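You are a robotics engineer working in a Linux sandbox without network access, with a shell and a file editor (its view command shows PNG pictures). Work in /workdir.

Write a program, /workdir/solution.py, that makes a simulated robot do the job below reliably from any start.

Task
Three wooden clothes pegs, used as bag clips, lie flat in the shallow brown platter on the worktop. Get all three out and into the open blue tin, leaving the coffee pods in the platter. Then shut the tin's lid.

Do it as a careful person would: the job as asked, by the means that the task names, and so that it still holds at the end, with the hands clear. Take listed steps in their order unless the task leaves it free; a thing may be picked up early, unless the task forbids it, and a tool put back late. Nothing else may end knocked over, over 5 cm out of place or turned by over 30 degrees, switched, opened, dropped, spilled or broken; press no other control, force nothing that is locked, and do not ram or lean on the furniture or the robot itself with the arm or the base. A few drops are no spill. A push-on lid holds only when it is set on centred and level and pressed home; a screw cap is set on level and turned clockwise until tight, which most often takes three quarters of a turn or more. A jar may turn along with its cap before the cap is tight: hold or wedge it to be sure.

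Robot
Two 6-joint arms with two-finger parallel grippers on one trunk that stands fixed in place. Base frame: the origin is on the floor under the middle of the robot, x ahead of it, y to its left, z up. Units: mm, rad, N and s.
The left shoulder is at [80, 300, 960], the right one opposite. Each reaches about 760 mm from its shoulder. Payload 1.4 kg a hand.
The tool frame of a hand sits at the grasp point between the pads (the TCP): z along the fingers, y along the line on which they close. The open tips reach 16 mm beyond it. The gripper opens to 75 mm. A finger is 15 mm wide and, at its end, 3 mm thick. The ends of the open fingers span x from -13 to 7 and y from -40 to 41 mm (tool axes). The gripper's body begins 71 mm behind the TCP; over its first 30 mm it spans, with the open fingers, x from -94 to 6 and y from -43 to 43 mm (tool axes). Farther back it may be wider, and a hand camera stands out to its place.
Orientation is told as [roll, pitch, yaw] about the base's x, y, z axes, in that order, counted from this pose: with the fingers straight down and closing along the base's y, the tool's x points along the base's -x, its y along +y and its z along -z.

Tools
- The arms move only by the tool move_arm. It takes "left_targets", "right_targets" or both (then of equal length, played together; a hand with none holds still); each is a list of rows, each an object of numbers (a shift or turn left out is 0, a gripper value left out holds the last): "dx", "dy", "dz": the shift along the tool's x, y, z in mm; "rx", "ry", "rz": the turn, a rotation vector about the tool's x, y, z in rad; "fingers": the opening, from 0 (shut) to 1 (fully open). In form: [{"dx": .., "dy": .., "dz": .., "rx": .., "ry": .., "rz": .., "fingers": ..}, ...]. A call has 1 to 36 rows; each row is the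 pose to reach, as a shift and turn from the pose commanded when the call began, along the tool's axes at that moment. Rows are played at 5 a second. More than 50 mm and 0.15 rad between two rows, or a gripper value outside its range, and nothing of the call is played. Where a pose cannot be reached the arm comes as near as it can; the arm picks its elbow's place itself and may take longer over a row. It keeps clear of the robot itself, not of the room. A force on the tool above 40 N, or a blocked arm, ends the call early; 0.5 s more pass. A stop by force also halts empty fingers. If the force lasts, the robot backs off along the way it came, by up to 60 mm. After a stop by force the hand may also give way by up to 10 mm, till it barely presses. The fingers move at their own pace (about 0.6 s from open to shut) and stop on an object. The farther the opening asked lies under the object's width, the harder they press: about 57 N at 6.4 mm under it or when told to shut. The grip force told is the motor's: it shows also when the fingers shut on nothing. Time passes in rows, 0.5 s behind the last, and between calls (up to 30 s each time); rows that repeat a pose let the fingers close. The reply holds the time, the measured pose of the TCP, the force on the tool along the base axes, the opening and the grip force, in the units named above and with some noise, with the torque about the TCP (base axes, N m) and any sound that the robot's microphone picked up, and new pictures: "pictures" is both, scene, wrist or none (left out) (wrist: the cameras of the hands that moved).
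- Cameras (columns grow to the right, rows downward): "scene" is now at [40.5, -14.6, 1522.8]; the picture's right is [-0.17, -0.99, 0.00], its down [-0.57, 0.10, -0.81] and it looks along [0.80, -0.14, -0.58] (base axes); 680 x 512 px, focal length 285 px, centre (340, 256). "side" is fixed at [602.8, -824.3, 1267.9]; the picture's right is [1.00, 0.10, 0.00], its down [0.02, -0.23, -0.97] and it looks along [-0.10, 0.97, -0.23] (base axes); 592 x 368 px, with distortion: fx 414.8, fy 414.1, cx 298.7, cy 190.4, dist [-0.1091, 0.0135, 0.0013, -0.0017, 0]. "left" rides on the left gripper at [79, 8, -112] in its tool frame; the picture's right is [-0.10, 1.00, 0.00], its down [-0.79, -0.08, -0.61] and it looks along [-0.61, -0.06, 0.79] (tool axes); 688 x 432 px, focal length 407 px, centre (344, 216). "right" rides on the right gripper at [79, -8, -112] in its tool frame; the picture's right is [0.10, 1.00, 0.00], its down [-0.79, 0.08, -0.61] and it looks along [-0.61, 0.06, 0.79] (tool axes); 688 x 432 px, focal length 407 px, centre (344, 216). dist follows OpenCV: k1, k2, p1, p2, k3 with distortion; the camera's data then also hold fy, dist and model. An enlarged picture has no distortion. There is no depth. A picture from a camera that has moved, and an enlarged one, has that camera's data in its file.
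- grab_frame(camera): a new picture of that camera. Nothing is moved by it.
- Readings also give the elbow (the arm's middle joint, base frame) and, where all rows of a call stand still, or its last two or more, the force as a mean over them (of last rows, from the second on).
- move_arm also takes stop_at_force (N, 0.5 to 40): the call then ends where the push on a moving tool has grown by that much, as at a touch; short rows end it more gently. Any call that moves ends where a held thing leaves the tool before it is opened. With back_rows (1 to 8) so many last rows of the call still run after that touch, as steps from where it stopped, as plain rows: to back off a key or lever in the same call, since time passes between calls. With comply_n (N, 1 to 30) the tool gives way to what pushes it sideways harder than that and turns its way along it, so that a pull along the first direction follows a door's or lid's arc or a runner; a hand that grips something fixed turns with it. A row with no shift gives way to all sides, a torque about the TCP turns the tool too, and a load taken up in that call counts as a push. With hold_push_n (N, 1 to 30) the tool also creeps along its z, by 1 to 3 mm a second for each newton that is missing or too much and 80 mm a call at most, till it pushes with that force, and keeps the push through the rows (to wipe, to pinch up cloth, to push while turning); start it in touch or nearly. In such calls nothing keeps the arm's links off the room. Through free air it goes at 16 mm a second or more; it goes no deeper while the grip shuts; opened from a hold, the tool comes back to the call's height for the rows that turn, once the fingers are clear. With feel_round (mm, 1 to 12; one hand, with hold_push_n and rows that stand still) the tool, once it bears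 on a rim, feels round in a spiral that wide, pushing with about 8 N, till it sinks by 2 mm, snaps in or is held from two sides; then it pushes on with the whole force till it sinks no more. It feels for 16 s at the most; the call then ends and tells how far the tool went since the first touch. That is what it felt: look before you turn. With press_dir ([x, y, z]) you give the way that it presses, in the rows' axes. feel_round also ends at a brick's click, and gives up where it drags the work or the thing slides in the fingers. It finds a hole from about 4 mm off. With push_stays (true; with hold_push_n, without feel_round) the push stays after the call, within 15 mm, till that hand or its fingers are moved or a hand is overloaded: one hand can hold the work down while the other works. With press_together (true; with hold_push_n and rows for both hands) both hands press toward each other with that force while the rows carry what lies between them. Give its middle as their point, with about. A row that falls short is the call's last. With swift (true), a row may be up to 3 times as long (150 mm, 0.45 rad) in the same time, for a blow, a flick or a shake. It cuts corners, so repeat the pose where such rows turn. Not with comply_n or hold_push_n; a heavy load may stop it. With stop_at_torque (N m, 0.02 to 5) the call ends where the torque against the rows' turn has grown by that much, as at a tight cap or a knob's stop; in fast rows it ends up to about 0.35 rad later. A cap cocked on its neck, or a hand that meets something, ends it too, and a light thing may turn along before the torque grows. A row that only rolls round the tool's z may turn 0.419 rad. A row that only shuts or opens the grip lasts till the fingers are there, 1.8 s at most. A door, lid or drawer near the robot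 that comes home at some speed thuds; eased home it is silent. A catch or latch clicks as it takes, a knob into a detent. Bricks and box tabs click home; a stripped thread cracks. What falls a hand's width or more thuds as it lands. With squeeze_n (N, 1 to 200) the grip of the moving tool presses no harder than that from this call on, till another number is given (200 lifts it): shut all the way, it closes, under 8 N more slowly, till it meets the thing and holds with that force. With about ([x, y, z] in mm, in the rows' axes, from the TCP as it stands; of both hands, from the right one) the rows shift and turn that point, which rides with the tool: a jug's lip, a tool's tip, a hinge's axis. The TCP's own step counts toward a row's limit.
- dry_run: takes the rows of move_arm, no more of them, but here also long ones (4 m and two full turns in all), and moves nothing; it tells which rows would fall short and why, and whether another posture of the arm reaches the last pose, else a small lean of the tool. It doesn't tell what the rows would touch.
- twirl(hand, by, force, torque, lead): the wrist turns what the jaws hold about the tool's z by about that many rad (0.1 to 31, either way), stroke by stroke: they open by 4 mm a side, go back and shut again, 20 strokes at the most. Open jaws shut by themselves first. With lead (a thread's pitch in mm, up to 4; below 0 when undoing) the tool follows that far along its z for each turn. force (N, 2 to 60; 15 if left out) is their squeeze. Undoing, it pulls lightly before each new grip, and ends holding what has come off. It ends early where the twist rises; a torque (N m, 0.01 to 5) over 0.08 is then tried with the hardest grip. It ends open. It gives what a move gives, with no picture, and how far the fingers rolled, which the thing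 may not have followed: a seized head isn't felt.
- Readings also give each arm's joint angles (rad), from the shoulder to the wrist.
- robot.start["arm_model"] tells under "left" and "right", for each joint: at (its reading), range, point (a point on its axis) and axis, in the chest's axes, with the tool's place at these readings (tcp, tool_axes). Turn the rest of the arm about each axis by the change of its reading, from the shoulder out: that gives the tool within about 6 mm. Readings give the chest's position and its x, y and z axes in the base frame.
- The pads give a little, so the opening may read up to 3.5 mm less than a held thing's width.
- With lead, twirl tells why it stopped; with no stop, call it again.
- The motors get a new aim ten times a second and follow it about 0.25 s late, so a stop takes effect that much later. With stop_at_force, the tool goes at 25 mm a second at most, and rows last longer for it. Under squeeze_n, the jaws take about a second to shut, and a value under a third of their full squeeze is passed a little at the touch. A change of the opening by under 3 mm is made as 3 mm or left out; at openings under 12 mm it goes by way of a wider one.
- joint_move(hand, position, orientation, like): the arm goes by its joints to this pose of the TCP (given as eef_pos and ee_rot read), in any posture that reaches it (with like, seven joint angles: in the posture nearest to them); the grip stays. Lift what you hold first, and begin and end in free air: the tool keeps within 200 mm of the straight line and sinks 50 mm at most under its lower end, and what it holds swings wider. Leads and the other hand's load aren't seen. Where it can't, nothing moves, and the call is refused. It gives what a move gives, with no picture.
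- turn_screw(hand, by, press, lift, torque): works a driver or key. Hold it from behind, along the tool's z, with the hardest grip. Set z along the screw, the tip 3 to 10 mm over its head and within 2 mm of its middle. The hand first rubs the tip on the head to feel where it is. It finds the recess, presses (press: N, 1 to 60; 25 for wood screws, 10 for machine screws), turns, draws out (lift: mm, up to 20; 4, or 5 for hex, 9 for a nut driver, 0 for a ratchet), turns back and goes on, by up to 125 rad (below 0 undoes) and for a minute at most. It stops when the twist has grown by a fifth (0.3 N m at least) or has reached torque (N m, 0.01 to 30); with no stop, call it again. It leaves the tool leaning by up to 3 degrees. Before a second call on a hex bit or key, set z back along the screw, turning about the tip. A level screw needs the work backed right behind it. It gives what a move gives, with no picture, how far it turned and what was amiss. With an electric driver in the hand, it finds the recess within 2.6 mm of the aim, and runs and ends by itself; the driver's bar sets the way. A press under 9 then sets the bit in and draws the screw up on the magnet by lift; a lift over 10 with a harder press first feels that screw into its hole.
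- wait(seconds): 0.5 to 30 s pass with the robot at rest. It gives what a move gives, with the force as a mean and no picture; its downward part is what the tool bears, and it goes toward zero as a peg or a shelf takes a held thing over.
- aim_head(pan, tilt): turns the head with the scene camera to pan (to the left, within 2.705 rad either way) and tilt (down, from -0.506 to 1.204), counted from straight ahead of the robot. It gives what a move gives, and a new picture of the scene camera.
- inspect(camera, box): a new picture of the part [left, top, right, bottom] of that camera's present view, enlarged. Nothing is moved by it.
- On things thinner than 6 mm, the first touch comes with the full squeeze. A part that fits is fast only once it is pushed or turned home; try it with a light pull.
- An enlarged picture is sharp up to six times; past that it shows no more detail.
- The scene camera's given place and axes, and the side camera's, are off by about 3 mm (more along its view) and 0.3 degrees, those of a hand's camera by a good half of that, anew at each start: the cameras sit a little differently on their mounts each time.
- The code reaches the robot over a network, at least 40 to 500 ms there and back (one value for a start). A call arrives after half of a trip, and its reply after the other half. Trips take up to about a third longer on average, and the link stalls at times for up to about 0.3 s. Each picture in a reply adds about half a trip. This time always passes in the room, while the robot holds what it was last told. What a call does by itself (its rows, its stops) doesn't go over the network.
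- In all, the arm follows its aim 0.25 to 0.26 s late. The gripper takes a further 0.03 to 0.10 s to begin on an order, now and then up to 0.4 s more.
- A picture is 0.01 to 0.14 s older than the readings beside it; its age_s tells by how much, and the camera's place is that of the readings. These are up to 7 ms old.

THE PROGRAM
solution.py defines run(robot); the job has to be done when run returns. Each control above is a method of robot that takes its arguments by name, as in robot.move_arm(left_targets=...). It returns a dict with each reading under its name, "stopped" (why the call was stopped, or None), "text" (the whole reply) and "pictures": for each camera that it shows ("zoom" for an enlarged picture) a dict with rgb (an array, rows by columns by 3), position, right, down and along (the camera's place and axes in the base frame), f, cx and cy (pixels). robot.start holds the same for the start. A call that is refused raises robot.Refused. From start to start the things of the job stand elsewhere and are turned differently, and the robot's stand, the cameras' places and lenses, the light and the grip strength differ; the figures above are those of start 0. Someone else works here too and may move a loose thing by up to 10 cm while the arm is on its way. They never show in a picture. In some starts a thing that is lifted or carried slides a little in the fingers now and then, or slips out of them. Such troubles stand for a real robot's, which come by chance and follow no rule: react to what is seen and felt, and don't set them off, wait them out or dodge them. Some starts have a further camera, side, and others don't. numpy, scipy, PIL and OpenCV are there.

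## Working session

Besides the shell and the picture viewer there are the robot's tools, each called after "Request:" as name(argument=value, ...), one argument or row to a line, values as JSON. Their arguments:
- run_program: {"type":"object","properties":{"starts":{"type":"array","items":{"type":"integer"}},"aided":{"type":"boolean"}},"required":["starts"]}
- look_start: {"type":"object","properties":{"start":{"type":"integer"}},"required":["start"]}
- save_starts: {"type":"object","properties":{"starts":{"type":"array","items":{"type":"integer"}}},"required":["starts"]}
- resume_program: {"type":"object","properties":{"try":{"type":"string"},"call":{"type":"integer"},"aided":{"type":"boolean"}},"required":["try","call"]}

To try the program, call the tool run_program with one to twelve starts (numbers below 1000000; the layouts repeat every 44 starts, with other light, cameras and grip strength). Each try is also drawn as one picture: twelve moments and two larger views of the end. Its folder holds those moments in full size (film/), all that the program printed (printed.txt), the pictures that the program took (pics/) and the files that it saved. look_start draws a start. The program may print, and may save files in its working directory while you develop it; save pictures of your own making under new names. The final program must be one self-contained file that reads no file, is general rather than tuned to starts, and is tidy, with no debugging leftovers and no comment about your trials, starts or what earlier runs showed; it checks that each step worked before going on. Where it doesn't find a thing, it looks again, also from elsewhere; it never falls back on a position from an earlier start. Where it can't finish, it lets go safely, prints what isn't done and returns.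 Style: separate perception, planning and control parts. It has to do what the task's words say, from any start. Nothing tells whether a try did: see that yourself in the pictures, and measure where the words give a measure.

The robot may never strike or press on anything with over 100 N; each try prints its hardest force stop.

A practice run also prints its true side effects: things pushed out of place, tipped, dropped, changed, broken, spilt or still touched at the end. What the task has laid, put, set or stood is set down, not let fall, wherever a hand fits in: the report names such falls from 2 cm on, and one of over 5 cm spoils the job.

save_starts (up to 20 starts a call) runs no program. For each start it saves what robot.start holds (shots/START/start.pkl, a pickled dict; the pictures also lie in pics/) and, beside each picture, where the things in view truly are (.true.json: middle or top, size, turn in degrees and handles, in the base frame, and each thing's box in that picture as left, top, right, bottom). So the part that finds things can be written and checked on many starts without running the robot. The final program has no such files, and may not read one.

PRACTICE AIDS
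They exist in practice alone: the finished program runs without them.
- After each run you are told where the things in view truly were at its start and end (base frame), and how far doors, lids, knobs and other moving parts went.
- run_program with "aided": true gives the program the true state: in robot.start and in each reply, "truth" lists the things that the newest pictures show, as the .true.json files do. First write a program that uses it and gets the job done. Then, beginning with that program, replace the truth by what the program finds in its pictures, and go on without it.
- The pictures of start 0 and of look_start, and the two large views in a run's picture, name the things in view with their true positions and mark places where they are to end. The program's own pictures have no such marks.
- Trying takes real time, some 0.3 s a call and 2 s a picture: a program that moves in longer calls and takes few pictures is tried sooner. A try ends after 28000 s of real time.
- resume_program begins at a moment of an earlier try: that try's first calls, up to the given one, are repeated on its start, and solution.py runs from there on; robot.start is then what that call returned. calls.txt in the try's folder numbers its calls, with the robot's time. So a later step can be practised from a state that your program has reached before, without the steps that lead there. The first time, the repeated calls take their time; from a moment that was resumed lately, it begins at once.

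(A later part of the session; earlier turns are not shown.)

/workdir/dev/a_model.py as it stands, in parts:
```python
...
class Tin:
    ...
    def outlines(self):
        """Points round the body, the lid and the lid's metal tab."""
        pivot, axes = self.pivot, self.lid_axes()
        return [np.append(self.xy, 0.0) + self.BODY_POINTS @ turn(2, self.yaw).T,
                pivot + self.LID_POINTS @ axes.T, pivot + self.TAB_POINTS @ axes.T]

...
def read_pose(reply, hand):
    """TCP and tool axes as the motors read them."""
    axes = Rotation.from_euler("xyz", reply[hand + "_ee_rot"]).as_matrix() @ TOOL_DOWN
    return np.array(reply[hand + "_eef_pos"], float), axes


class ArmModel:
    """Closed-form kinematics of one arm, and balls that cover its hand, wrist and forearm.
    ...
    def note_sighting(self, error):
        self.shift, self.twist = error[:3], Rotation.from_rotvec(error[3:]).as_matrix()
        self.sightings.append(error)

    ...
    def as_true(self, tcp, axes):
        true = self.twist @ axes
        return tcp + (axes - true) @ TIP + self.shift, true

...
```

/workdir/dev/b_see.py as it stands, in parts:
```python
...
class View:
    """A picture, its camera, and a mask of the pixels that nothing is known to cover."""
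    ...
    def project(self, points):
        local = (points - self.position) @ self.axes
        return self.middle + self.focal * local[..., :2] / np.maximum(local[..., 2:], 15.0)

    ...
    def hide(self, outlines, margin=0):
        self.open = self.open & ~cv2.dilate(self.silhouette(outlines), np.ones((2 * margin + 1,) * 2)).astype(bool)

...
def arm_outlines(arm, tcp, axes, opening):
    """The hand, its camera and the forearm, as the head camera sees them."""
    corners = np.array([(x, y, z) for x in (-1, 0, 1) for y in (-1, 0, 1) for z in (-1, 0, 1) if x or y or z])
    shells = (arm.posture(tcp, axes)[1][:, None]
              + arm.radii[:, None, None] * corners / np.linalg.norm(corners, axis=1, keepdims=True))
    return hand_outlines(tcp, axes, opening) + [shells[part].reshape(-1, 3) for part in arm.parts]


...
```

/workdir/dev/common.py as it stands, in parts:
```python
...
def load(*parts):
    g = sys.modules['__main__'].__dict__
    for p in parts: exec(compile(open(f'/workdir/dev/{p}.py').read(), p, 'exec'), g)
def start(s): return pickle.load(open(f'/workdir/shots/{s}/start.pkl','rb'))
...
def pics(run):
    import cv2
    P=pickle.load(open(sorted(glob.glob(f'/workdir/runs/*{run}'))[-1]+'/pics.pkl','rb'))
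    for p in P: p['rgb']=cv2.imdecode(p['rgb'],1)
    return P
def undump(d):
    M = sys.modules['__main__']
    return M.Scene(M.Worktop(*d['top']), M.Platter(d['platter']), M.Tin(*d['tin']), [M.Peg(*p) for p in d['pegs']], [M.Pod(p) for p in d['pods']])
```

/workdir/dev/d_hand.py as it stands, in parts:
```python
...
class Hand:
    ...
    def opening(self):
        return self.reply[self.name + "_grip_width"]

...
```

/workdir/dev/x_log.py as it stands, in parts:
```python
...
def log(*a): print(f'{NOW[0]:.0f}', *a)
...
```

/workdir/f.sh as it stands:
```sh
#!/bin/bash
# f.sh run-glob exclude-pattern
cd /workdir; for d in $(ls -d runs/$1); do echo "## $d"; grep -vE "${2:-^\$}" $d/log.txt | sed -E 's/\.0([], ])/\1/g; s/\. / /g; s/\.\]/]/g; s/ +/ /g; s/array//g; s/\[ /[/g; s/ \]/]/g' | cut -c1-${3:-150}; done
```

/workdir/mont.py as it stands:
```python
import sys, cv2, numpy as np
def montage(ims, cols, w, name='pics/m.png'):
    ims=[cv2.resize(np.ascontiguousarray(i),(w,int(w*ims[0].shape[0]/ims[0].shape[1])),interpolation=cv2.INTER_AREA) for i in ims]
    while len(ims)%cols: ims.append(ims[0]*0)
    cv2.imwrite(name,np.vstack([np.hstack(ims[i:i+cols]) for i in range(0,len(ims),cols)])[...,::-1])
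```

Request:
run_program(
  starts=[88,90,91,92,93,96,97,98,99,101,102,103],
)

```text
start 88: the program ran to its end; ended at 332 s after 294 calls; force stops 0; side effects: none; picture: runs/020_start88/film.png
truly, at the start (base frame, mm): clothes peg middle [705.0, -105.0, 891.0], turned 0.0 degrees; soda tin middle [545.0, -63.0, 937.0], turned -90.0 degrees; clothes peg middle [702.0, -145.0, 891.0], turned 0.0 degrees; clothes peg middle [734.0, -198.0, 891.0], turned 8.0 degrees; soda tin lid middle [606.0, -63.0, 1040.0], turned to 105.0 degrees (shut 0.0, open 105.0); coffee maker switch middle [746.0, 260.0, 898.0], turned to -10.0 degrees (shut -10.0, open 10.0); cutlery drawer middle [700.0, -138.0, 728.0], slid to 0.0 (shut 0.0, open 368.0); platter middle [760.0, -130.0, 899.0], turned 0.0 degrees; baking cupboard door middle [525.0, 212.0, 494.0], turned to 0.0 degrees (shut 0.0, open 105.0); coffee pod middle [771.0, -100.0, 897.0], turned 0.0 degrees; coffee pad middle [800.0, 450.0, 899.0], turned 0.0 degrees; coffee pod middle [800.0, -150.0, 897.0], turned 0.0 degrees; coffee jug middle [801.0, 312.0, 1010.0], turned 150.0 degrees; sink left door middle [525.0, -478.0, 494.0], turned to 0.0 degrees (shut 0.0, open 105.0)
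truly, at the end (base frame, mm): clothes peg middle [558.0, -66.0, 909.0], turned 89.0 degrees; soda tin middle [545.0, -60.0, 937.0], turned -89.0 degrees; clothes peg middle [558.0, -58.0, 899.0], turned 82.0 degrees; clothes peg middle [558.0, -67.0, 889.0], turned 75.0 degrees; soda tin lid middle [543.0, -60.0, 1000.0], turned to -0.0 degrees (shut 0.0, open 105.0)
truly, parts that move: soda tin lid turns from 0 (shut) to 105 (open) degrees: 105 at the start, -0 to 105 on the way, -0 at the end; coffee maker switch turns from -10 (shut) to 10 (open) degrees: -10 at the start, -10 to -10 on the way, -10 at the end; cutlery drawer slides from 0 (shut) to 368 (open) mm: 0 at the start, 0 to 0 on the way, 0 at the end; baking cupboard door turns from 0 (shut) to 105 (open) degrees: 0 at the start, 0 to 0 on the way, 0 at the end; sink left door turns from 0 (shut) to 105 (open) degrees: 0 at the start, 0 to 0 on the way, 0 at the end; pod machine lid turns from 0 (shut) to 100 (open) degrees: -0 at the start, -0 to -0 on the way, -0 at the end; kettle lid turns from 0 (shut) to 82 (open) degrees: -0 at the start, -0 to -0 on the way, -0 at the end

start 90: the program ran to its end; ended at 327 s after 353 calls; force stops 0; side effects: none; picture: runs/020_start90/film.png
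truly, at the start (base frame, mm): clothes peg middle [555.0, 45.0, 891.0], turned 0.0 degrees; soda tin middle [385.0, 235.0, 937.0], turned 36.0 degrees; clothes peg middle [552.0, 5.0, 891.0], turned 0.0 degrees; clothes peg middle [584.0, -48.0, 891.0], turned 8.0 degrees; soda tin lid middle [351.0, 282.0, 1041.0], turned to 102.0 degrees (shut 0.0, open 105.0); coffee jug middle [651.0, 462.0, 1010.0], turned 150.0 degrees; sink left door middle [375.0, -328.0, 494.0], turned to 0.0 degrees (shut 0.0, open 105.0); baking cupboard door middle [375.0, 362.0, 494.0], turned to 0.0 degrees (shut 0.0, open 105.0); wooden board middle [710.0, -215.0, 887.0], turned -3.0 degrees; coffee pad middle [650.0, 600.0, 899.0], turned 0.0 degrees; cutlery drawer middle [550.0, 12.0, 728.0], slid to 0.0 (shut 0.0, open 368.0); platter middle [610.0, 20.0, 899.0], turned 0.0 degrees
truly, at the end (base frame, mm): clothes peg middle [397.0, 230.0, 889.0], turned 42.0 degrees; soda tin middle [388.0, 233.0, 937.0], turned 36.0 degrees; clothes peg middle [366.0, 249.0, 889.0], turned 33.0 degrees; clothes peg middle [383.0, 242.0, 890.0], turned 36.0 degrees; soda tin lid middle [388.0, 232.0, 1000.0], turned to -0.0 degrees (shut 0.0, open 105.0); coffee maker switch middle [596.0, 410.0, 898.0], turned to -10.0 degrees (shut -10.0, open 10.0); coffee jug middle [651.0, 462.0, 1010.0], turned 150.0 degrees
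truly, parts that move: soda tin lid turns from 0 (shut) to 105 (open) degrees: 102 at the start, -0 to 104.6 on the way, -0 at the end; sink left door turns from 0 (shut) to 105 (open) degrees: 0 at the start, 0 to 0 on the way, 0 at the end; baking cupboard door turns from 0 (shut) to 105 (open) degrees: 0 at the start, 0 to 0 on the way, 0 at the end; cutlery drawer slides from 0 (shut) to 368 (open) mm: 0 at the start, 0 to 0 on the way, 0 at the end; coffee maker switch turns from -10 (shut) to 10 (open) degrees: -10 at the start, -10 to -10 on the way, -10 at the end; pod machine lid turns from 0 (shut) to 100 (open) degrees: -0 at the start, -0 to -0 on the way, -0 at the end; pod coffee machine cup key slides from 0 (shut) to 3 (open) mm: -0 at the start, -0 to -0 on the way, -0 at the end; kettle lid turns from 0 (shut) to 82 (open) degrees: -0 at the start, -0 to -0 on the way, -0 at the end

start 91: the program ran to its end; ended at 949 s after 797 calls; force stops 0; side effects: none; picture: runs/020_start91/film.png
truly, at the start (base frame, mm): clothes peg middle [605.0, -55.0, 891.0], turned 0.0 degrees; soda tin middle [467.0, 142.0, 937.0], turned -48.0 degrees; clothes peg middle [602.0, -95.0, 891.0], turned 0.0 degrees; clothes peg middle [634.0, -148.0, 891.0], turned 8.0 degrees; soda tin lid middle [512.0, 182.0, 1040.0], turned to 105.0 degrees (shut 0.0, open 105.0); coffee maker switch middle [646.0, 310.0, 898.0], turned to -10.0 degrees (shut -10.0, open 10.0); cutlery drawer middle [600.0, -88.0, 728.0], slid to 0.0 (shut 0.0, open 368.0); baking cupboard door middle [425.0, 262.0, 494.0], turned to 0.0 degrees (shut 0.0, open 105.0); platter middle [660.0, -80.0, 899.0], turned 0.0 degrees; coffee jug middle [701.0, 362.0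, 1010.0], turned 150.0 degrees; sink left door middle [425.0, -428.0, 494.0], turned to 0.0 degrees (shut 0.0, open 105.0); coffee pod middle [700.0, -100.0, 897.0], turned 0.0 degrees; coffee pod middle [671.0, -50.0, 897.0], turned 0.0 degrees; coffee pad middle [700.0, 500.0, 899.0], turned 0.0 degrees
truly, at the end (base frame, mm): clothes peg middle [501.0, 113.0, 889.0], turned 137.0 degrees; soda tin middle [514.0, 135.0, 937.0], turned -48.0 degrees; clothes peg middle [504.0, 136.0, 889.0], turned -50.0 degrees; clothes peg middle [533.0, 123.0, 898.0], turned 73.0 degrees; soda tin lid middle [513.0, 134.0, 1000.0], turned to -0.0 degrees (shut 0.0, open 105.0); coffee maker switch middle [646.0, 310.0, 898.0], turned to -10.0 degrees (shut -10.0, open 10.0)
truly, parts that move: soda tin lid turns from 0 (shut) to 105 (open) degrees: 105 at the start, -0 to 105 on the way, -0 at the end; coffee maker switch turns from -10 (shut) to 10 (open) degrees: -10 at the start, -10 to -10 on the way, -10 at the end; cutlery drawer slides from 0 (shut) to 368 (open) mm: 0 at the start, 0 to 0 on the way, 0 at the end; baking cupboard door turns from 0 (shut) to 105 (open) degrees: 0 at the start, 0 to 0 on the way, 0 at the end; sink left door turns from 0 (shut) to 105 (open) degrees: 0 at the start, 0 to 0 on the way, 0 at the end; pod machine lid turns from 0 (shut) to 100 (open) degrees: -0 at the start, -0 to -0 on the way, -0 at the end; pod coffee machine cup key slides from 0 (shut) to 3 (open) mm: -0 at the start, -0 to -0 on the way, -0 at the end; kettle lid turns from 0 (shut) to 82 (open) degrees: -0 at the start, -0 to -0 on the way, -0 at the end

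start 92: the program ran to its end; ended at 395 s after 397 calls; force stops 0; side effects: none; picture: runs/020_start92/film.png
truly, at the start (base frame, mm): clothes peg middle [605.0, -5.0, 891.0], turned 0.0 degrees; soda tin middle [425.0, 73.0, 937.0], turned -133.0 degrees; clothes peg middle [602.0, -45.0, 891.0], turned 0.0 degrees; clothes peg middle [634.0, -98.0, 891.0], turned 8.0 degrees; soda tin lid middle [470.0, 32.0, 1040.0], turned to 105.0 degrees (shut 0.0, open 105.0); coffee maker switch middle [646.0, 360.0, 898.0], turned to -10.0 degrees (shut -10.0, open 10.0); baking cupboard door middle [425.0, 312.0, 494.0], turned to 0.0 degrees (shut 0.0, open 105.0); sink left door middle [425.0, -378.0, 494.0], turned to 0.0 degrees (shut 0.0, open 105.0); cutlery drawer middle [600.0, -38.0, 728.0], slid to 0.0 (shut 0.0, open 368.0); coffee jug middle [701.0, 412.0, 1010.0], turned 150.0 degrees; platter middle [660.0, -30.0, 899.0], turned 0.0 degrees
truly, at the end (base frame, mm): clothes peg middle [427.0, 66.0, 899.0], turned 46.0 degrees; soda tin middle [427.0, 73.0, 937.0], turned -133.0 degrees; clothes peg middle [425.0, 65.0, 889.0], turned 42.0 degrees; clothes peg middle [413.0, 91.0, 890.0], turned 43.0 degrees; soda tin lid middle [426.0, 74.0, 1000.0], turned to -0.0 degrees (shut 0.0, open 105.0); coffee maker switch middle [646.0, 360.0, 898.0], turned to -10.0 degrees (shut -10.0, open 10.0)
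truly, parts that move: soda tin lid turns from 0 (shut) to 105 (open) degrees: 105 at the start, -0 to 105 on the way, -0 at the end; coffee maker switch turns from -10 (shut) to 10 (open) degrees: -10 at the start, -10 to -10 on the way, -10 at the end; baking cupboard door turns from 0 (shut) to 105 (open) degrees: 0 at the start, 0 to 0 on the way, 0 at the end; sink left door turns from 0 (shut) to 105 (open) degrees: 0 at the start, 0 to 0 on the way, 0 at the end; cutlery drawer slides from 0 (shut) to 368 (open) mm: 0 at the start, 0 to 0 on the way, 0 at the end; pod machine lid turns from 0 (shut) to 100 (open) degrees: -0 at the start, -0 to -0 on the way, -0 at the end; pod coffee machine cup key slides from 0 (shut) to 3 (open) mm: -0 at the start, -0 to -0 on the way, -0 at the end; kettle lid turns from 0 (shut) to 82 (open) degrees: -0 at the start, -0 to -0 on the way, -0 at the end

start 93: the program ran to its end; ended at 364 s after 351 calls; force stops 0; side effects: none; picture: runs/020_start93/film.png
truly, at the start (base frame, mm): clothes peg middle [605.0, -105.0, 891.0], turned 0.0 degrees; soda tin middle [429.0, -113.0, 937.0], turned 140.0 degrees; clothes peg middle [602.0, -145.0, 891.0], turned 0.0 degrees; clothes peg middle [634.0, -198.0, 891.0], turned 8.0 degrees; soda tin lid middle [390.0, -160.0, 1040.0], turned to 105.0 degrees (shut 0.0, open 105.0); coffee maker switch middle [646.0, 260.0, 898.0], turned to -10.0 degrees (shut -10.0, open 10.0); cutlery drawer middle [600.0, -138.0, 728.0], slid to 0.0 (shut 0.0, open 368.0); platter middle [660.0, -130.0, 899.0], turned 0.0 degrees; baking cupboard door middle [425.0, 212.0, 494.0], turned to 0.0 degrees (shut 0.0, open 105.0); coffee pod middle [671.0, -100.0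, 897.0], turned 0.0 degrees; coffee pad middle [700.0, 450.0, 899.0], turned 0.0 degrees; coffee jug middle [701.0, 312.0, 1010.0], turned 150.0 degrees; coffee pod middle [700.0, -150.0, 897.0], turned 0.0 degrees; sink left door middle [425.0, -478.0, 494.0], turned to 0.0 degrees (shut 0.0, open 105.0)
truly, at the end (base frame, mm): clothes peg middle [429.0, -110.0, 901.0], turned -119.0 degrees; soda tin middle [442.0, -120.0, 937.0], turned 139.0 degrees; clothes peg middle [455.0, -110.0, 890.0], turned -31.0 degrees; clothes peg middle [442.0, -127.0, 890.0], turned -29.0 degrees; soda tin lid middle [443.0, -119.0, 1000.0], turned to -0.0 degrees (shut 0.0, open 105.0); coffee maker switch middle [646.0, 260.0, 898.0], turned to -10.0 degrees (shut -10.0, open 10.0)
truly, parts that move: soda tin lid turns from 0 (shut) to 105 (open) degrees: 105 at the start, -0 to 105 on the way, -0 at the end; coffee maker switch turns from -10 (shut) to 10 (open) degrees: -10 at the start, -10 to -10 on the way, -10 at the end; cutlery drawer slides from 0 (shut) to 368 (open) mm: 0 at the start, 0 to 0 on the way, 0 at the end; baking cupboard door turns from 0 (shut) to 105 (open) degrees: 0 at the start, 0 to 0 on the way, 0 at the end; sink left door turns from 0 (shut) to 105 (open) degrees: 0 at the start, 0 to 0 on the way, 0 at the end; pod machine lid turns from 0 (shut) to 100 (open) degrees: -0 at the start, -0 to -0 on the way, -0 at the end; kettle lid turns from 0 (shut) to 82 (open) degrees: -0 at the start, -0 to -0 on the way, -0 at the end; pod coffee machine cup key slides from 0 (shut) to 3 (open) mm: -0 at the start, -0 to -0 on the way, -0 at the end

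start 96: the program ran to its end; ended at 47 s after 23 calls; force stops 0; side effects: none; picture: runs/020_start96/film.png
truly, at the start (base frame, mm): clothes peg middle [755.0, 45.0, 891.0], turned 0.0 degrees; soda tin middle [591.0, 23.0, 937.0], turned 71.0 degrees; clothes peg middle [752.0, 5.0, 891.0], turned 0.0 degrees; clothes peg middle [784.0, -48.0, 891.0], turned 8.0 degrees; soda tin lid middle [534.0, 43.0, 1040.0], turned to 105.0 degrees (shut 0.0, open 105.0); coffee maker switch middle [796.0, 410.0, 898.0], turned to -10.0 degrees (shut -10.0, open 10.0); sink left door middle [575.0, -328.0, 494.0], turned to 0.0 degrees (shut 0.0, open 105.0); baking cupboard door middle [575.0, 362.0, 494.0], turned to 0.0 degrees (shut 0.0, open 105.0)
truly, at the end (base frame, mm): clothes peg middle [755.0, 45.0, 891.0], turned 0.0 degrees; soda tin middle [593.0, 89.0, 937.0], turned 86.0 degrees; clothes peg middle [752.0, 5.0, 891.0], turned 0.0 degrees; clothes peg middle [784.0, -48.0, 891.0], turned 8.0 degrees; soda tin lid middle [532.0, 94.0, 1040.0], turned to 105.0 degrees (shut 0.0, open 105.0)
truly, parts that move: soda tin lid turns from 0 (shut) to 105 (open) degrees: 105 at the start, 105 to 105 on the way, 105 at the end; coffee maker switch turns from -10 (shut) to 10 (open) degrees: -10 at the start, -10 to -10 on the way, -10 at the end; sink left door turns from 0 (shut) to 105 (open) degrees: 0 at the start, 0 to 0 on the way, 0 at the end; baking cupboard door turns from 0 (shut) to 105 (open) degrees: 0 at the start, 0 to 0 on the way, 0 at the end; pod machine lid turns from 0 (shut) to 100 (open) degrees: -0 at the start, -0 to -0 on the way, -0 at the end; cutlery drawer slides from 0 (shut) to 368 (open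) mm: 0 at the start, 0 to 0 on the way, 0 at the end

start 97: the program ran to its end; ended at 366 s after 390 calls; force stops 0; side effects: none; picture: runs/020_start97/film.png
truly, at the start (base frame, mm): clothes peg middle [605.0, -105.0, 891.0], turned 0.0 degrees; soda tin middle [457.0, 84.0, 937.0], turned 0.0 degrees; clothes peg middle [602.0, -145.0, 891.0], turned 0.0 degrees; clothes peg middle [634.0, -198.0, 891.0], turned 8.0 degrees; soda tin lid middle [457.0, 145.0, 1040.0], turned to 105.0 degrees (shut 0.0, open 105.0); coffee maker switch middle [646.0, 260.0, 898.0], turned to -10.0 degrees (shut -10.0, open 10.0); cutlery drawer middle [600.0, -138.0, 728.0], slid to 0.0 (shut 0.0, open 368.0); platter middle [660.0, -130.0, 899.0], turned 0.0 degrees; baking cupboard door middle [425.0, 212.0, 494.0], turned to 0.0 degrees (shut 0.0, open 105.0); coffee pod middle [671.0, -100.0, 897.0], turned 0.0 degrees; coffee pad middle [700.0, 450.0, 899.0], turned 0.0 degrees; coffee jug middle [701.0, 312.0, 1010.0], turned 150.0 degrees; coffee pod middle [700.0, -150.0, 897.0], turned 0.0 degrees; sink left door middle [425.0, -478.0, 494.0], turned to 0.0 degrees (shut 0.0, open 105.0)
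truly, at the end (base frame, mm): clothes peg middle [455.0, 78.0, 890.0], turned 2.0 degrees; soda tin middle [457.0, 84.0, 937.0], turned -1.0 degrees; clothes peg middle [463.0, 103.0, 889.0], turned -7.0 degrees; clothes peg middle [457.0, 104.0, 900.0], turned 13.0 degrees; soda tin lid middle [457.0, 82.0, 1000.0], turned to -0.0 degrees (shut 0.0, open 105.0); coffee maker switch middle [646.0, 260.0, 898.0], turned to -10.0 degrees (shut -10.0, open 10.0)
truly, parts that move: soda tin lid turns from 0 (shut) to 105 (open) degrees: 105 at the start, -0 to 105 on the way, -0 at the end; coffee maker switch turns from -10 (shut) to 10 (open) degrees: -10 at the start, -10 to -10 on the way, -10 at the end; cutlery drawer slides from 0 (shut) to 368 (open) mm: 0 at the start, 0 to 0 on the way, 0 at the end; baking cupboard door turns from 0 (shut) to 105 (open) degrees: 0 at the start, 0 to 0 on the way, 0 at the end; sink left door turns from 0 (shut) to 105 (open) degrees: 0 at the start, 0 to 0 on the way, 0 at the end; pod machine lid turns from 0 (shut) to 100 (open) degrees: -0 at the start, -0 to -0 on the way, -0 at the end; pod coffee machine cup key slides from 0 (shut) to 3 (open) mm: -0 at the start, -0 to -0 on the way, -0 at the end; kettle lid turns from 0 (shut) to 82 (open) degrees: -0 at the start, -0 to -0 on the way, -0 at the end

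start 98: the program ran to its end; ended at 512 s after 404 calls; force stops 0; side effects: none; picture: runs/020_start98/film.png
truly, at the start (base frame, mm): clothes peg middle [605.0, 45.0, 891.0], turned 0.0 degrees; soda tin middle [433.0, 262.0, 937.0], turned 3.0 degrees; clothes peg middle [602.0, 5.0, 891.0], turned 0.0 degrees; clothes peg middle [634.0, -48.0, 891.0], turned 8.0 degrees; soda tin lid middle [430.0, 323.0, 1040.0], turned to 105.0 degrees (shut 0.0, open 105.0); sink left door middle [425.0, -328.0, 494.0], turned to 0.0 degrees (shut 0.0, open 105.0); baking cupboard door middle [425.0, 362.0, 494.0], turned to 0.0 degrees (shut 0.0, open 105.0); coffee jug middle [701.0, 462.0, 1010.0], turned 150.0 degrees
truly, at the end (base frame, mm): clothes peg middle [481.0, 267.0, 889.0], turned 14.0 degrees; soda tin middle [488.0, 267.0, 937.0], turned 16.0 degrees; clothes peg middle [492.0, 246.0, 889.0], turned 10.0 degrees; clothes peg middle [479.0, 295.0, 889.0], turned 12.0 degrees; soda tin lid middle [489.0, 265.0, 1000.0], turned to -0.0 degrees (shut 0.0, open 105.0); coffee maker switch middle [646.0, 410.0, 898.0], turned to -10.0 degrees (shut -10.0, open 10.0)
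truly, parts that move: soda tin lid turns from 0 (shut) to 105 (open) degrees: 105 at the start, -0 to 105 on the way, -0 at the end; sink left door turns from 0 (shut) to 105 (open) degrees: 0 at the start, 0 to 0 on the way, 0 at the end; baking cupboard door turns from 0 (shut) to 105 (open) degrees: 0 at the start, 0 to 0 on the way, 0 at the end; coffee maker switch turns from -10 (shut) to 10 (open) degrees: -10 at the start, -10 to -10 on the way, -10 at the end; pod machine lid turns from 0 (shut) to 100 (open) degrees: -0 at the start, -0 to -0 on the way, -0 at the end; cutlery drawer slides from 0 (shut) to 368 (open) mm: 0 at the start, 0 to 0 on the way, 0 at the end; pod coffee machine cup key slides from 0 (shut) to 3 (open) mm: -0 at the start, -0 to -0 on the way, -0 at the end; kettle lid turns from 0 (shut) to 82 (open) degrees: -0 at the start, -0 to -0 on the way, -0 at the end

start 99: the program ran to its end; ended at 400 s after 422 calls; force stops 0; side effects: none; picture: runs/020_start99/film.png
truly, at the start (base frame, mm): clothes peg middle [605.0, 95.0, 891.0], turned 0.0 degrees; soda tin middle [419.0, 227.0, 937.0], turned 75.0 degrees; clothes peg middle [602.0, 55.0, 891.0], turned 0.0 degrees; clothes peg middle [634.0, 2.0, 891.0], turned 8.0 degrees; soda tin lid middle [360.0, 242.0, 1040.0], turned to 105.0 degrees (shut 0.0, open 105.0); coffee maker switch middle [646.0, 460.0, 898.0], turned to -10.0 degrees (shut -10.0, open 10.0); sink left door middle [425.0, -278.0, 494.0], turned to 0.0 degrees (shut 0.0, open 105.0); baking cupboard door middle [425.0, 412.0, 494.0], turned to 0.0 degrees (shut 0.0, open 105.0)
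truly, at the end (base frame, mm): clothes peg middle [429.0, 223.0, 889.0], turned 80.0 degrees; soda tin middle [428.0, 231.0, 937.0], turned 79.0 degrees; clothes peg middle [450.0, 235.0, 890.0], turned 87.0 degrees; clothes peg middle [410.0, 238.0, 889.0], turned -97.0 degrees; soda tin lid middle [430.0, 231.0, 1000.0], turned to -0.0 degrees (shut 0.0, open 105.0); coffee maker switch middle [646.0, 460.0, 898.0], turned to -10.0 degrees (shut -10.0, open 10.0)
truly, parts that move: soda tin lid turns from 0 (shut) to 105 (open) degrees: 105 at the start, -0 to 105 on the way, -0 at the end; coffee maker switch turns from -10 (shut) to 10 (open) degrees: -10 at the start, -10 to -10 on the way, -10 at the end; sink left door turns from 0 (shut) to 105 (open) degrees: 0 at the start, 0 to 0 on the way, 0 at the end; baking cupboard door turns from 0 (shut) to 105 (open) degrees: 0 at the start, 0 to 0 on the way, 0 at the end; pod machine lid turns from 0 (shut) to 100 (open) degrees: -0 at the start, -0 to -0 on the way, -0 at the end; cutlery drawer slides from 0 (shut) to 368 (open) mm: 0 at the start, 0 to 0 on the way, 0 at the end; pod coffee machine cup key slides from 0 (shut) to 3 (open) mm: -0 at the start, -0 to -0 on the way, -0 at the end; kettle lid turns from 0 (shut) to 82 (open) degrees: -0 at the start, -0 to -0 on the way, -0 at the end

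start 101: the program ran to its end; ended at 407 s after 313 calls; force stops 0; side effects: none; picture: runs/020_start101/film.png
truly, at the start (base frame, mm): clothes peg middle [805.0, -105.0, 891.0], turned 0.0 degrees; soda tin middle [629.0, 82.0, 937.0], turned -133.0 degrees; clothes peg middle [802.0, -145.0, 891.0], turned 0.0 degrees; clothes peg middle [834.0, -198.0, 891.0], turned 8.0 degrees; soda tin lid middle [673.0, 40.0, 1040.0], turned to 105.0 degrees (shut 0.0, open 105.0)
truly, at the end (base frame, mm): clothes peg middle [616.0, 77.0, 890.0], turned 3.0 degrees; soda tin middle [629.0, 82.0, 937.0], turned -133.0 degrees; clothes peg middle [645.0, 102.0, 889.0], turned 154.0 degrees; clothes peg middle [635.0, 93.0, 896.0], turned 161.0 degrees; soda tin lid middle [628.0, 83.0, 1000.0], turned to -0.0 degrees (shut 0.0, open 105.0)
truly, parts that move: soda tin lid turns from 0 (shut) to 105 (open) degrees: 105 at the start, -0 to 105 on the way, -0 at the end; cutlery drawer slides from 0 (shut) to 368 (open) mm: 0 at the start, 0 to 0 on the way, 0 at the end; pod machine lid turns from 0 (shut) to 100 (open) degrees: -0 at the start, -0 to -0 on the way, -0 at the end; coffee maker switch turns from -10 (shut) to 10 (open) degrees: -10 at the start, -10 to -10 on the way, -10 at the end

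start 102: the program ran to its end; ended at 360 s after 307 calls; force stops 0; side effects: none; picture: runs/020_start102/film.png
truly, at the start (base frame, mm): clothes peg middle [605.0, -5.0, 891.0], turned 0.0 degrees; soda tin middle [499.0, 178.0, 937.0], turned 86.0 degrees; clothes peg middle [602.0, -45.0, 891.0], turned 0.0 degrees; clothes peg middle [634.0, -98.0, 891.0], turned 8.0 degrees; soda tin lid middle [438.0, 182.0, 1040.0], turned to 105.0 degrees (shut 0.0, open 105.0); coffee maker switch middle [646.0, 360.0, 898.0], turned to -10.0 degrees (shut -10.0, open 10.0); baking cupboard door middle [425.0, 312.0, 494.0], turned to 0.0 degrees (shut 0.0, open 105.0); sink left door middle [425.0, -378.0, 494.0], turned to 0.0 degrees (shut 0.0, open 105.0); cutlery drawer middle [600.0, -38.0, 728.0], slid to 0.0 (shut 0.0, open 368.0); coffee jug middle [701.0, 412.0, 1010.0], turned 150.0 degrees; platter middle [660.0, -30.0, 899.0], turned 0.0 degrees
truly, at the end (base frame, mm): clothes peg middle [527.0, 172.0, 890.0], turned -98.0 degrees; soda tin middle [506.0, 168.0, 937.0], turned 77.0 degrees; clothes peg middle [512.0, 170.0, 889.0], turned -97.0 degrees; clothes peg middle [503.0, 181.0, 899.0], turned -164.0 degrees; soda tin lid middle [508.0, 168.0, 1000.0], turned to -0.0 degrees (shut 0.0, open 105.0); coffee maker switch middle [646.0, 360.0, 898.0], turned to -10.0 degrees (shut -10.0, open 10.0)
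truly, parts that move: soda tin lid turns from 0 (shut) to 105 (open) degrees: 105 at the start, -0 to 105 on the way, -0 at the end; coffee maker switch turns from -10 (shut) to 10 (open) degrees: -10 at the start, -10 to -10 on the way, -10 at the end; baking cupboard door turns from 0 (shut) to 105 (open) degrees: 0 at the start, 0 to 0 on the way, 0 at the end; sink left door turns from 0 (shut) to 105 (open) degrees: 0 at the start, 0 to 0 on the way, 0 at the end; cutlery drawer slides from 0 (shut) to 368 (open) mm: 0 at the start, 0 to 0 on the way, 0 at the end; pod machine lid turns from 0 (shut) to 100 (open) degrees: -0 at the start, -0 to -0 on the way, -0 at the end; pod coffee machine cup key slides from 0 (shut) to 3 (open) mm: -0 at the start, -0 to -0 on the way, -0 at the end; kettle lid turns from 0 (shut) to 82 (open) degrees: -0 at the start, -0 to -0 on the way, -0 at the end

start 103: the program ran to its end; ended at 500 s after 399 calls; force stops 0; side effects: none; picture: runs/020_start103/film.png
truly, at the start (base frame, mm): clothes peg middle [605.0, -5.0, 891.0], turned 0.0 degrees; soda tin middle [455.0, 190.0, 937.0], turned 9.0 degrees; clothes peg middle [602.0, -45.0, 891.0], turned 0.0 degrees; clothes peg middle [634.0, -98.0, 891.0], turned 8.0 degrees; soda tin lid middle [446.0, 250.0, 1040.0], turned to 105.0 degrees (shut 0.0, open 105.0); baking cupboard door middle [425.0, 312.0, 494.0], turned to 0.0 degrees (shut 0.0, open 105.0); sink left door middle [425.0, -378.0, 494.0], turned to 0.0 degrees (shut 0.0, open 105.0); cutlery drawer middle [600.0, -38.0, 728.0], slid to 0.0 (shut 0.0, open 368.0); coffee jug middle [701.0, 412.0, 1010.0], turned 150.0 degrees; platter middle [660.0, -30.0, 899.0],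 turned 0.0 degrees
truly, at the end (base frame, mm): clothes peg middle [459.0, 219.0, 890.0], turned 10.0 degrees; soda tin middle [457.0, 189.0, 937.0], turned 9.0 degrees; clothes peg middle [449.0, 190.0, 889.0], turned 9.0 degrees; clothes peg middle [460.0, 186.0, 899.0], turned -68.0 degrees; soda tin lid middle [458.0, 187.0, 1000.0], turned to -0.0 degrees (shut 0.0, open 105.0); coffee maker switch middle [646.0, 360.0, 898.0], turned to -10.0 degrees (shut -10.0, open 10.0)
truly, parts that move: soda tin lid turns from 0 (shut) to 105 (open) degrees: 105 at the start, -0 to 105 on the way, -0 at the end; baking cupboard door turns from 0 (shut) to 105 (open) degrees: 0 at the start, 0 to 0 on the way, 0 at the end; sink left door turns from 0 (shut) to 105 (open) degrees: 0 at the start, 0 to 0 on the way, 0 at the end; cutlery drawer slides from 0 (shut) to 368 (open) mm: 0 at the start, 0 to 0 on the way, 0 at the end; coffee maker switch turns from -10 (shut) to 10 (open) degrees: -10 at the start, -10 to -10 on the way, -10 at the end; pod machine lid turns from 0 (shut) to 100 (open) degrees: -0 at the start, -0 to -0 on the way, -0 at the end; pod coffee machine cup key slides from 0 (shut) to 3 (open) mm: -0 at the start, -0 to -0 on the way, -0 at the end; kettle lid turns from 0 (shut) to 82 (open) degrees: -0 at the start, -0 to -0 on the way, -0 at the end
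```

```bash
cd /workdir; ./f.sh '020_start96' 'zzz' 160; ./f.sh '020_start91' 'found|option|viewpoint|confirm|refit|moved\? None|grip|tracked' 120
```

```text
## runs/020_start96
8 found True [0.72]
8 lookout left [731.5 42.1 893.7] True 39 [577.6 134 1107.2 0.7 0.1 1.7]
18 sight platter [-4 2 -1] [-0.6 0.9 1] 0.52 [2672, 2661]
18 found True [0.8, 0.61, 0.6]
28 scene [590.6 24.5] 163 105 [806.1 23.3] [[749, 7], [752, 47], [781, -45]] 3 stowed 0
28 option [('tin', ([-0.7, -210])), ('platter', ([-95 , 0.3]))] [('r', 11, 71), ('r', 10, 69), ('r', 21, 72)]
28 slide tin [-0.7 -210] right True 19 [3 1 0 0.1]
28 viewpoint True 1 [14.4 -2 -36.7 -0 -0 0]
39 moved? (([2.3, 66.3]), 17, 105) [np.float32(-0.32), 20973]
39 HOME tin [592.9 90.7]
39 Setback: the tin has been moved
46 found True [0.72, 0.66]
46 scene [591.3 90.4] 180 105 [806 23.4] [[783, -45], [749, 7], [752, 47]] 3 stowed 0
Not done: 3 peg(s) still lie outside the tin; the lid is not shut
## runs/020_start91
7 scene [459.1 141.9] 41 105 [649.2 -78.9] [[622, -146], [592, -93], [594, -54]] 3 stowed 0
7 peg left [593.6 -53.8 891] -19 1 54 27
30 sight platter [-16 -8 5] [-0 -3.4 1.1] 0.47 [3029, 3025]
51 touch True [2.4 -0.9 -3]
70 sight tin [-14 -3 5] [1.4 -3.6 0.3] 0.96 [47627, 47613]
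70 release True 57 drop 28
90 deep [1.2 0.4 4.3] 11.5
90 moved? (([47.6, 19.9]), 0, 5) [np.float32(0.17), 4024]
90 HOME tin [506.7 161.8]
102 Setback: the tin has been moved
108 sight tin [-10 6 6] [1 -6.4 5.7] 0.09 [15171, 15165]
108 Setback: the tin is not where it was
111 sight tin [-7 7 6] [0.8 -6.7 5.2] 0.09 [15224, 15227]
111 Setback: the tin is not where it was
115 sight tin [-6 6 7] [1 -6.5 5.5] 0.1 [15167, 15184]
115 Setback: the tin is not where it was
125 moved? (([-39 , -16.9]), 90, 68) [np.float32(0.69), 17925]
125 HOME tin [467.7 144.9]
125 Setback: the tin has been moved
137 scene [458 141.2] 41 105 [649.1 -78.6] [[485, -12], [621, -146], [595, -93]] 3 stowed 0
137 peg left [484.8 -12.4 885] -19 0 68 31
162 sight platter [-14 -7 5] [-0.2 -3.3 0.7] 0.48 [2723, 2723]
181 touch True [1 -0.8 -2.6]
198 sight tin [-14 -3 5] [1.2 -3.5 -0.4] 0.96 [44049, 44030]
198 release True 68 drop 31
217 deep [0.3 -1 0.8] 11.2
217 moved? (([50.4, 16.9]), -180, 45) [np.float32(-0.16), 3450]
217 HOME tin [518.1 161.8]
230 Setback: the tin has been moved
233 moved? (([-41.5, -19.1]), 1, 15) [np.float32(0.52), 11293]
233 HOME tin [476.5 142.7]
233 Setback: the tin has been moved
236 ! 205 heard: thud
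244 scene [461.5 137.9] 43 105 [649.1 -78.8] [[456, 1], [622, -146], [597, -93]] 3 stowed 0
244 peg left [455.9 1.2 885] 19 0 73 31
263 moved? (([35.1, 149.3]), -164, 105) [np.float32(-0.98), 3337]
263 HOME tin [511.6 292]
263 Setback: the tin has been moved
266 moved? (([-36.7, -147]), 162, 105) [np.float32(-0.18), 18905]
266 HOME tin [474.9 145]
266 Setback: the tin has been moved
271 scene [461.3 137.6] 43 105 [649.1 -78.7] [[622, -146], [598, -93], [456, 1]] 3 stowed 0
271 peg left [597.9 -93.3 891] -21 21 59 29
296 sight platter [-16 -7 5] [0.1 -3.1 0.9] 0.42 [2972, 2969]
313 touch True [2.1 -0.9 -2.8]
334 sight tin [-13 -4 5] [1.2 -3.3 0.8] 0.96 [42903, 42901]
334 release True 59 drop 29
354 deep [-0.7 -0.4 -2.1] 11.5
354 moved? (([47.3, 20.7]), -1, 105) [np.float32(0.01), 3435]
354 HOME tin [522.2 165.7]
367 Setback: the tin has been moved
371 sight tin [3 9 14] [6.8 -9.8 5.2] 0.52 [41082, 41075]
371 release True 72 drop 29
393 deep [1.5 0.1 9.1] 11.5
393 moved? (([-13.9, -11.1]), 84, 66) [np.float32(0.69), 12744]
407 Setback: the tin has been moved
423 sight platter [-17 -8 4] [-0.6 -3.4 -0.3] 0.4 [1752, 1752]
442 Setback: the peg did not get into the tin
444 moved? (([70 , 52.8]), -9, 21) [np.float32(0.29), 9363]
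444 HOME tin [592.1 218.5]
444 Setback: the tin has been moved
451 HOME tin [516.4 164.7]
451 scene [489 146.2] 45 105 [648.9 -77.7] [[621, -146], [598, -102], [456, 1]] 3 stowed 0
451 peg left [598.3 -102.3 891] -21 17 64 29
474 sight platter [-14 -7 3] [-0.4 -3.7 1.2] 0.49 [3370, 3362]
493 touch True [3.5 -2.5 -4.5]
512 sight tin [-15 -5 5] [1.1 -3.2 0.1] 0.92 [49299, 49298]
512 release True 64 drop 29
533 deep [0.8 0.8 -1.6] 11.5
554 scene [490.7 147.5] 45 105 [648.9 -77.6] [[621, -146], [456, 1]] 4 stowed 1
554 peg left [455.9 1.2 885] 0 0 126 33
571 sight platter [-12 -5 7] [0 -3 2.1] 0.37 [2617, 2605]
589 touch True [2.3 -2.3 0.1]
606 sight tin [-14 4 10] [2.3 -3.6 2.7] 0.72 [22289, 22400]
606 release True 125 drop 32
636 deep [4.2 -1.9 2.6] 11.2
636 moved? (([14.8, -5.5]), -7, 15) [np.float32(0.48), 6945]
657 Setback: the tin has been moved
669 moved? (([57.3, 53.8]), -178, 68) [np.float32(0.01), 5130]
669 HOME tin [573.7 218.5]
669 Setback: the tin has been moved
675 HOME tin [510 162.7]
675 scene [499.1 140.1] 40 105 [648.9 -77.5] [[436, 15], [622, -146]] 4 stowed 1
675 peg left [436.3 15 885] -19 0 83 28
698 sight platter [-10 -5 10] [0.6 -2.7 0.9] 0.29 [2306, 2141]
698 Setback: the peg is not where it was
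711 scene [499 140.1] 40 105 [648.9 -77.5] [[436, 15], [621, -146]] 4 stowed 1
711 peg left [435.6 15.3 885] 0 0 153 36
734 sight platter [-12 -5 10] [0.3 -2.9 2.7] 0.37 [2472, 2470]
752 touch True [0.9 -1.2 2.1]
769 sight tin [-13 2 6] [2.3 -2.5 -0.4] 0.95 [33553, 33556]
769 release True 129 drop 32
794 deep [1.3 -1.3 2.8] 11.2
821 scene [502.3 138] 40 105 [648.9 -77.5] [[621, -146]] 4 stowed 2
821 peg right [620.9 -146 891] 0 1 395 99
829 sight platter [-11 1 -5] [-1 0.6 2] 0.5 [2523, 2523]
847 touch True [0.6 0.3 -0.5]
861 sight tin [-11 -4 -0] [-2.9 0.6 1.2] 0.89 [29732, 29717]
861 release True 392 drop 98
875 deep [-0.2 -0 0.2] 11.2
892 scene [502.3 137.9] 40 105 [647.7 -78.8] [] 4 stowed 3
892 shut left True 9
903 sight tin [-13 -6 7] [1.9 -3 0.3] 0.93 [31323, 31321]
929 touch True [-4.3 -2.5 5.9]
939 pressed True [-2.8 -4 3] pitch 0.49 6 [[42 -0 1 12 2 -1 -5 8 -2]]
948 scene [509.4 136.2] 39 0 [647.7 -79.2] [] 4 stowed 3
The pegs are in the tin and its lid is shut.
```

```bash
cd /workdir && cat > an.sh <<'E'
#!/bin/bash
# anomalies only
cd /workdir; for d in $(ls -d runs/$1); do echo "## ${d#runs/} $(tail -1 $d/log.txt | cut -c1-70) | $(grep -E ' (peg|slide|shut) ' $d/log.txt | grep -v Setback | awk '{ if ($2=="peg") printf "%s%s/%s/%s ", substr($3,1,1), $(NF-2), $(NF-1), $NF; else if ($2=="slide") printf "S%s ", substr($3,1,1); else printf "L%s%s ", substr($3,1,1), $NF }')"
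grep -E "Setback|STOP|HOME|moved\? \(|unsound|Trace|pressed False|refused|found False|  ! " $d/log.txt | sed -E 's/\.0([], ])/\1/g; s/\. / /g; s/ +/ /g; s/array//g; s/np.float32//g' | cut -c1-${2:-110}; done
E
chmod +x an.sh; ./an.sh '020_*' | grep -v "^#.*start9[16]" | head -70
```

```text
## 020_start101 The pegs are in the tin and its lid is shut. | Sp r1/401/105 r1/403/107 r6/399/103 Sp Lr195 
## 020_start102 The pegs are in the tin and its lid is shut. | l3/77/30 l1/114/35 r0/415/117 Ll3 
## 020_start103 The pegs are in the tin and its lid is shut. | l0/55/27 l0/62/27 l97/60/29 l115/62/30 r0/400/103 Ll1 
277 Setback: the peg is not where it was
323 Setback: the peg is not where it was
## 020_start88 The pegs are in the tin and its lid is shut. | r3/137/36 r9/145/37 r220/105/32 Lr64 
## 020_start90 The pegs are in the tin and its lid is shut. | l0/58/26 l0/56/26 l5/53/28 Ll1 
90 moved? (([47.6, 19.9]), 0, 5) [(0.17), 4024]
90 HOME tin [506.7 161.8]
102 Setback: the tin has been moved
108 Setback: the tin is not where it was
111 Setback: the tin is not where it was
115 Setback: the tin is not where it was
125 moved? (([-39 , -16.9]), 90, 68) [(0.69), 17925]
125 HOME tin [467.7 144.9]
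125 Setback: the tin has been moved
137 found False [0.46]
217 moved? (([50.4, 16.9]), -180, 45) [(-0.16), 3450]
217 HOME tin [518.1 161.8]
230 Setback: the tin has been moved
233 moved? (([-41.5, -19.1]), 1, 15) [(0.52), 11293]
233 HOME tin [476.5 142.7]
233 Setback: the tin has been moved
236 ! 205 heard: thud
244 found False [0.47]
263 moved? (([ 35.1, 149.3]), -164, 105) [(-0.98), 3337]
263 HOME tin [511.6 292 ]
263 Setback: the tin has been moved
266 moved? (([ -36.7, -147 ]), 162, 105) [(-0.18), 18905]
266 HOME tin [474.9 145 ]
266 Setback: the tin has been moved
354 moved? (([47.3, 20.7]), -1, 105) [(0.01), 3435]
354 HOME tin [522.2 165.7]
367 Setback: the tin has been moved
393 moved? (([-13.9, -11.1]), 84, 66) [(0.69), 12744]
407 Setback: the tin has been moved
442 Setback: the peg did not get into the tin
444 moved? (([70 , 52.8]), -9, 21) [(0.29), 9363]
444 HOME tin [592.1 218.5]
444 Setback: the tin has been moved
451 HOME tin [516.4 164.7]
636 moved? (([14.8, -5.5]), -7, 15) [(0.48), 6945]
657 Setback: the tin has been moved
669 moved? (([57.3, 53.8]), -178, 68) [(0.01), 5130]
669 HOME tin [573.7 218.5]
669 Setback: the tin has been moved
675 HOME tin [510 162.7]
675 found False [0.48]
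698 Setback: the peg is not where it was
711 found False [0.47]
## 020_start92 The pegs are in the tin and its lid is shut. | r1/213/38 r4/185/31 r8/210/38 Lr15 
268 moved? (([46.9, 10.5]), 3, 77) [(0.46), 5669]
268 HOME tin [472.2 82.2]
268 Setback: the tin has been moved
273 moved? (([-41.7, -11.9]), -3, 105) [(0.59), 13457]
273 HOME tin [430.5 70.3]
273 Setback: the tin has been moved
## 020_start93 The pegs are in the tin and its lid is shut. | r4/62/28 r176/98/33 l178/255/73 Lr1 
39 moved? (([ 2.3, 66.3]), 17, 105) [(-0.32), 20973]
39 HOME tin [592.9 90.7]
39 Setback: the tin has been moved
## 020_start97 The pegs are in the tin and its lid is shut. | l11/60/29 l46/59/28 l80/63/30 r1/254/40 Ll1 
27 moved? (([-2.9, 13.1]), 89, 105) [(0.58), 4312]
27 Setback: the tin has been moved
33 moved? (([ 7.3, -9.9]), -85, 105) [(0.59), 7531]
33 Setback: the tin has been moved
## 020_start98 The pegs are in the tin and its lid is shut. | l0/56/26 l0/63/27 l0/61/27 l8/56/28 Ll1 
66 moved? (([57.7, 7.7]), 14, 32) [(0.14), 13861]
66 HOME tin [487 263.9]
66 Setback: the tin has been moved
```

```bash
cd /workdir && cat > t6.py <<'E'
import sys; sys.path.insert(0,'dev')
from common import *
from mont import montage
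load('a_model','b_see','c_plan')
def masked(P,i,st):
    p=P[i]; d=p['scene']; v=View(p,d['white']['scene'])
    for h in ('left','right'):
        arm=ArmModel(st,h)
        for e in d['err'][h]: arm.note_sighting(e)
        v.hide(arm_outlines(arm,*arm.as_true(*read_pose(p['reply'],h)),p['reply'][h+'_grip_width']),5)
    return v
if __name__=='__main__':
    ims=[]
    for a in sys.argv[1:]:
        r,t=a.split(':'); P=pics('020_start'+r); st=start(int(r)%44)
        i=min((i for i,p in enumerate(P) if p['cam']=='zoom'),key=lambda i:abs(P[i]['t']-float(t)))
        v=masked(P,i,st); im=P[i]['rgb'].copy(); im[~v.open]=im[~v.open]*0.6+np.array([100,0,100])*0.6
        for pts in undump(P[i]['scene']).tin.outlines(): cv2.polylines(im,[cv2.convexHull(np.round(v.project(pts)).astype(np.int32))],True,(0,255,0))
        cv2.putText(im,a,(5,22),0,0.7,(255,255,0),2); ims.append(cv2.resize(im,(520,390)))
    montage(ims,3,520)
E
python3 t6.py 91:90 91:263 91:636 92:268 97:27 98:66
```

```text
(no output)
```

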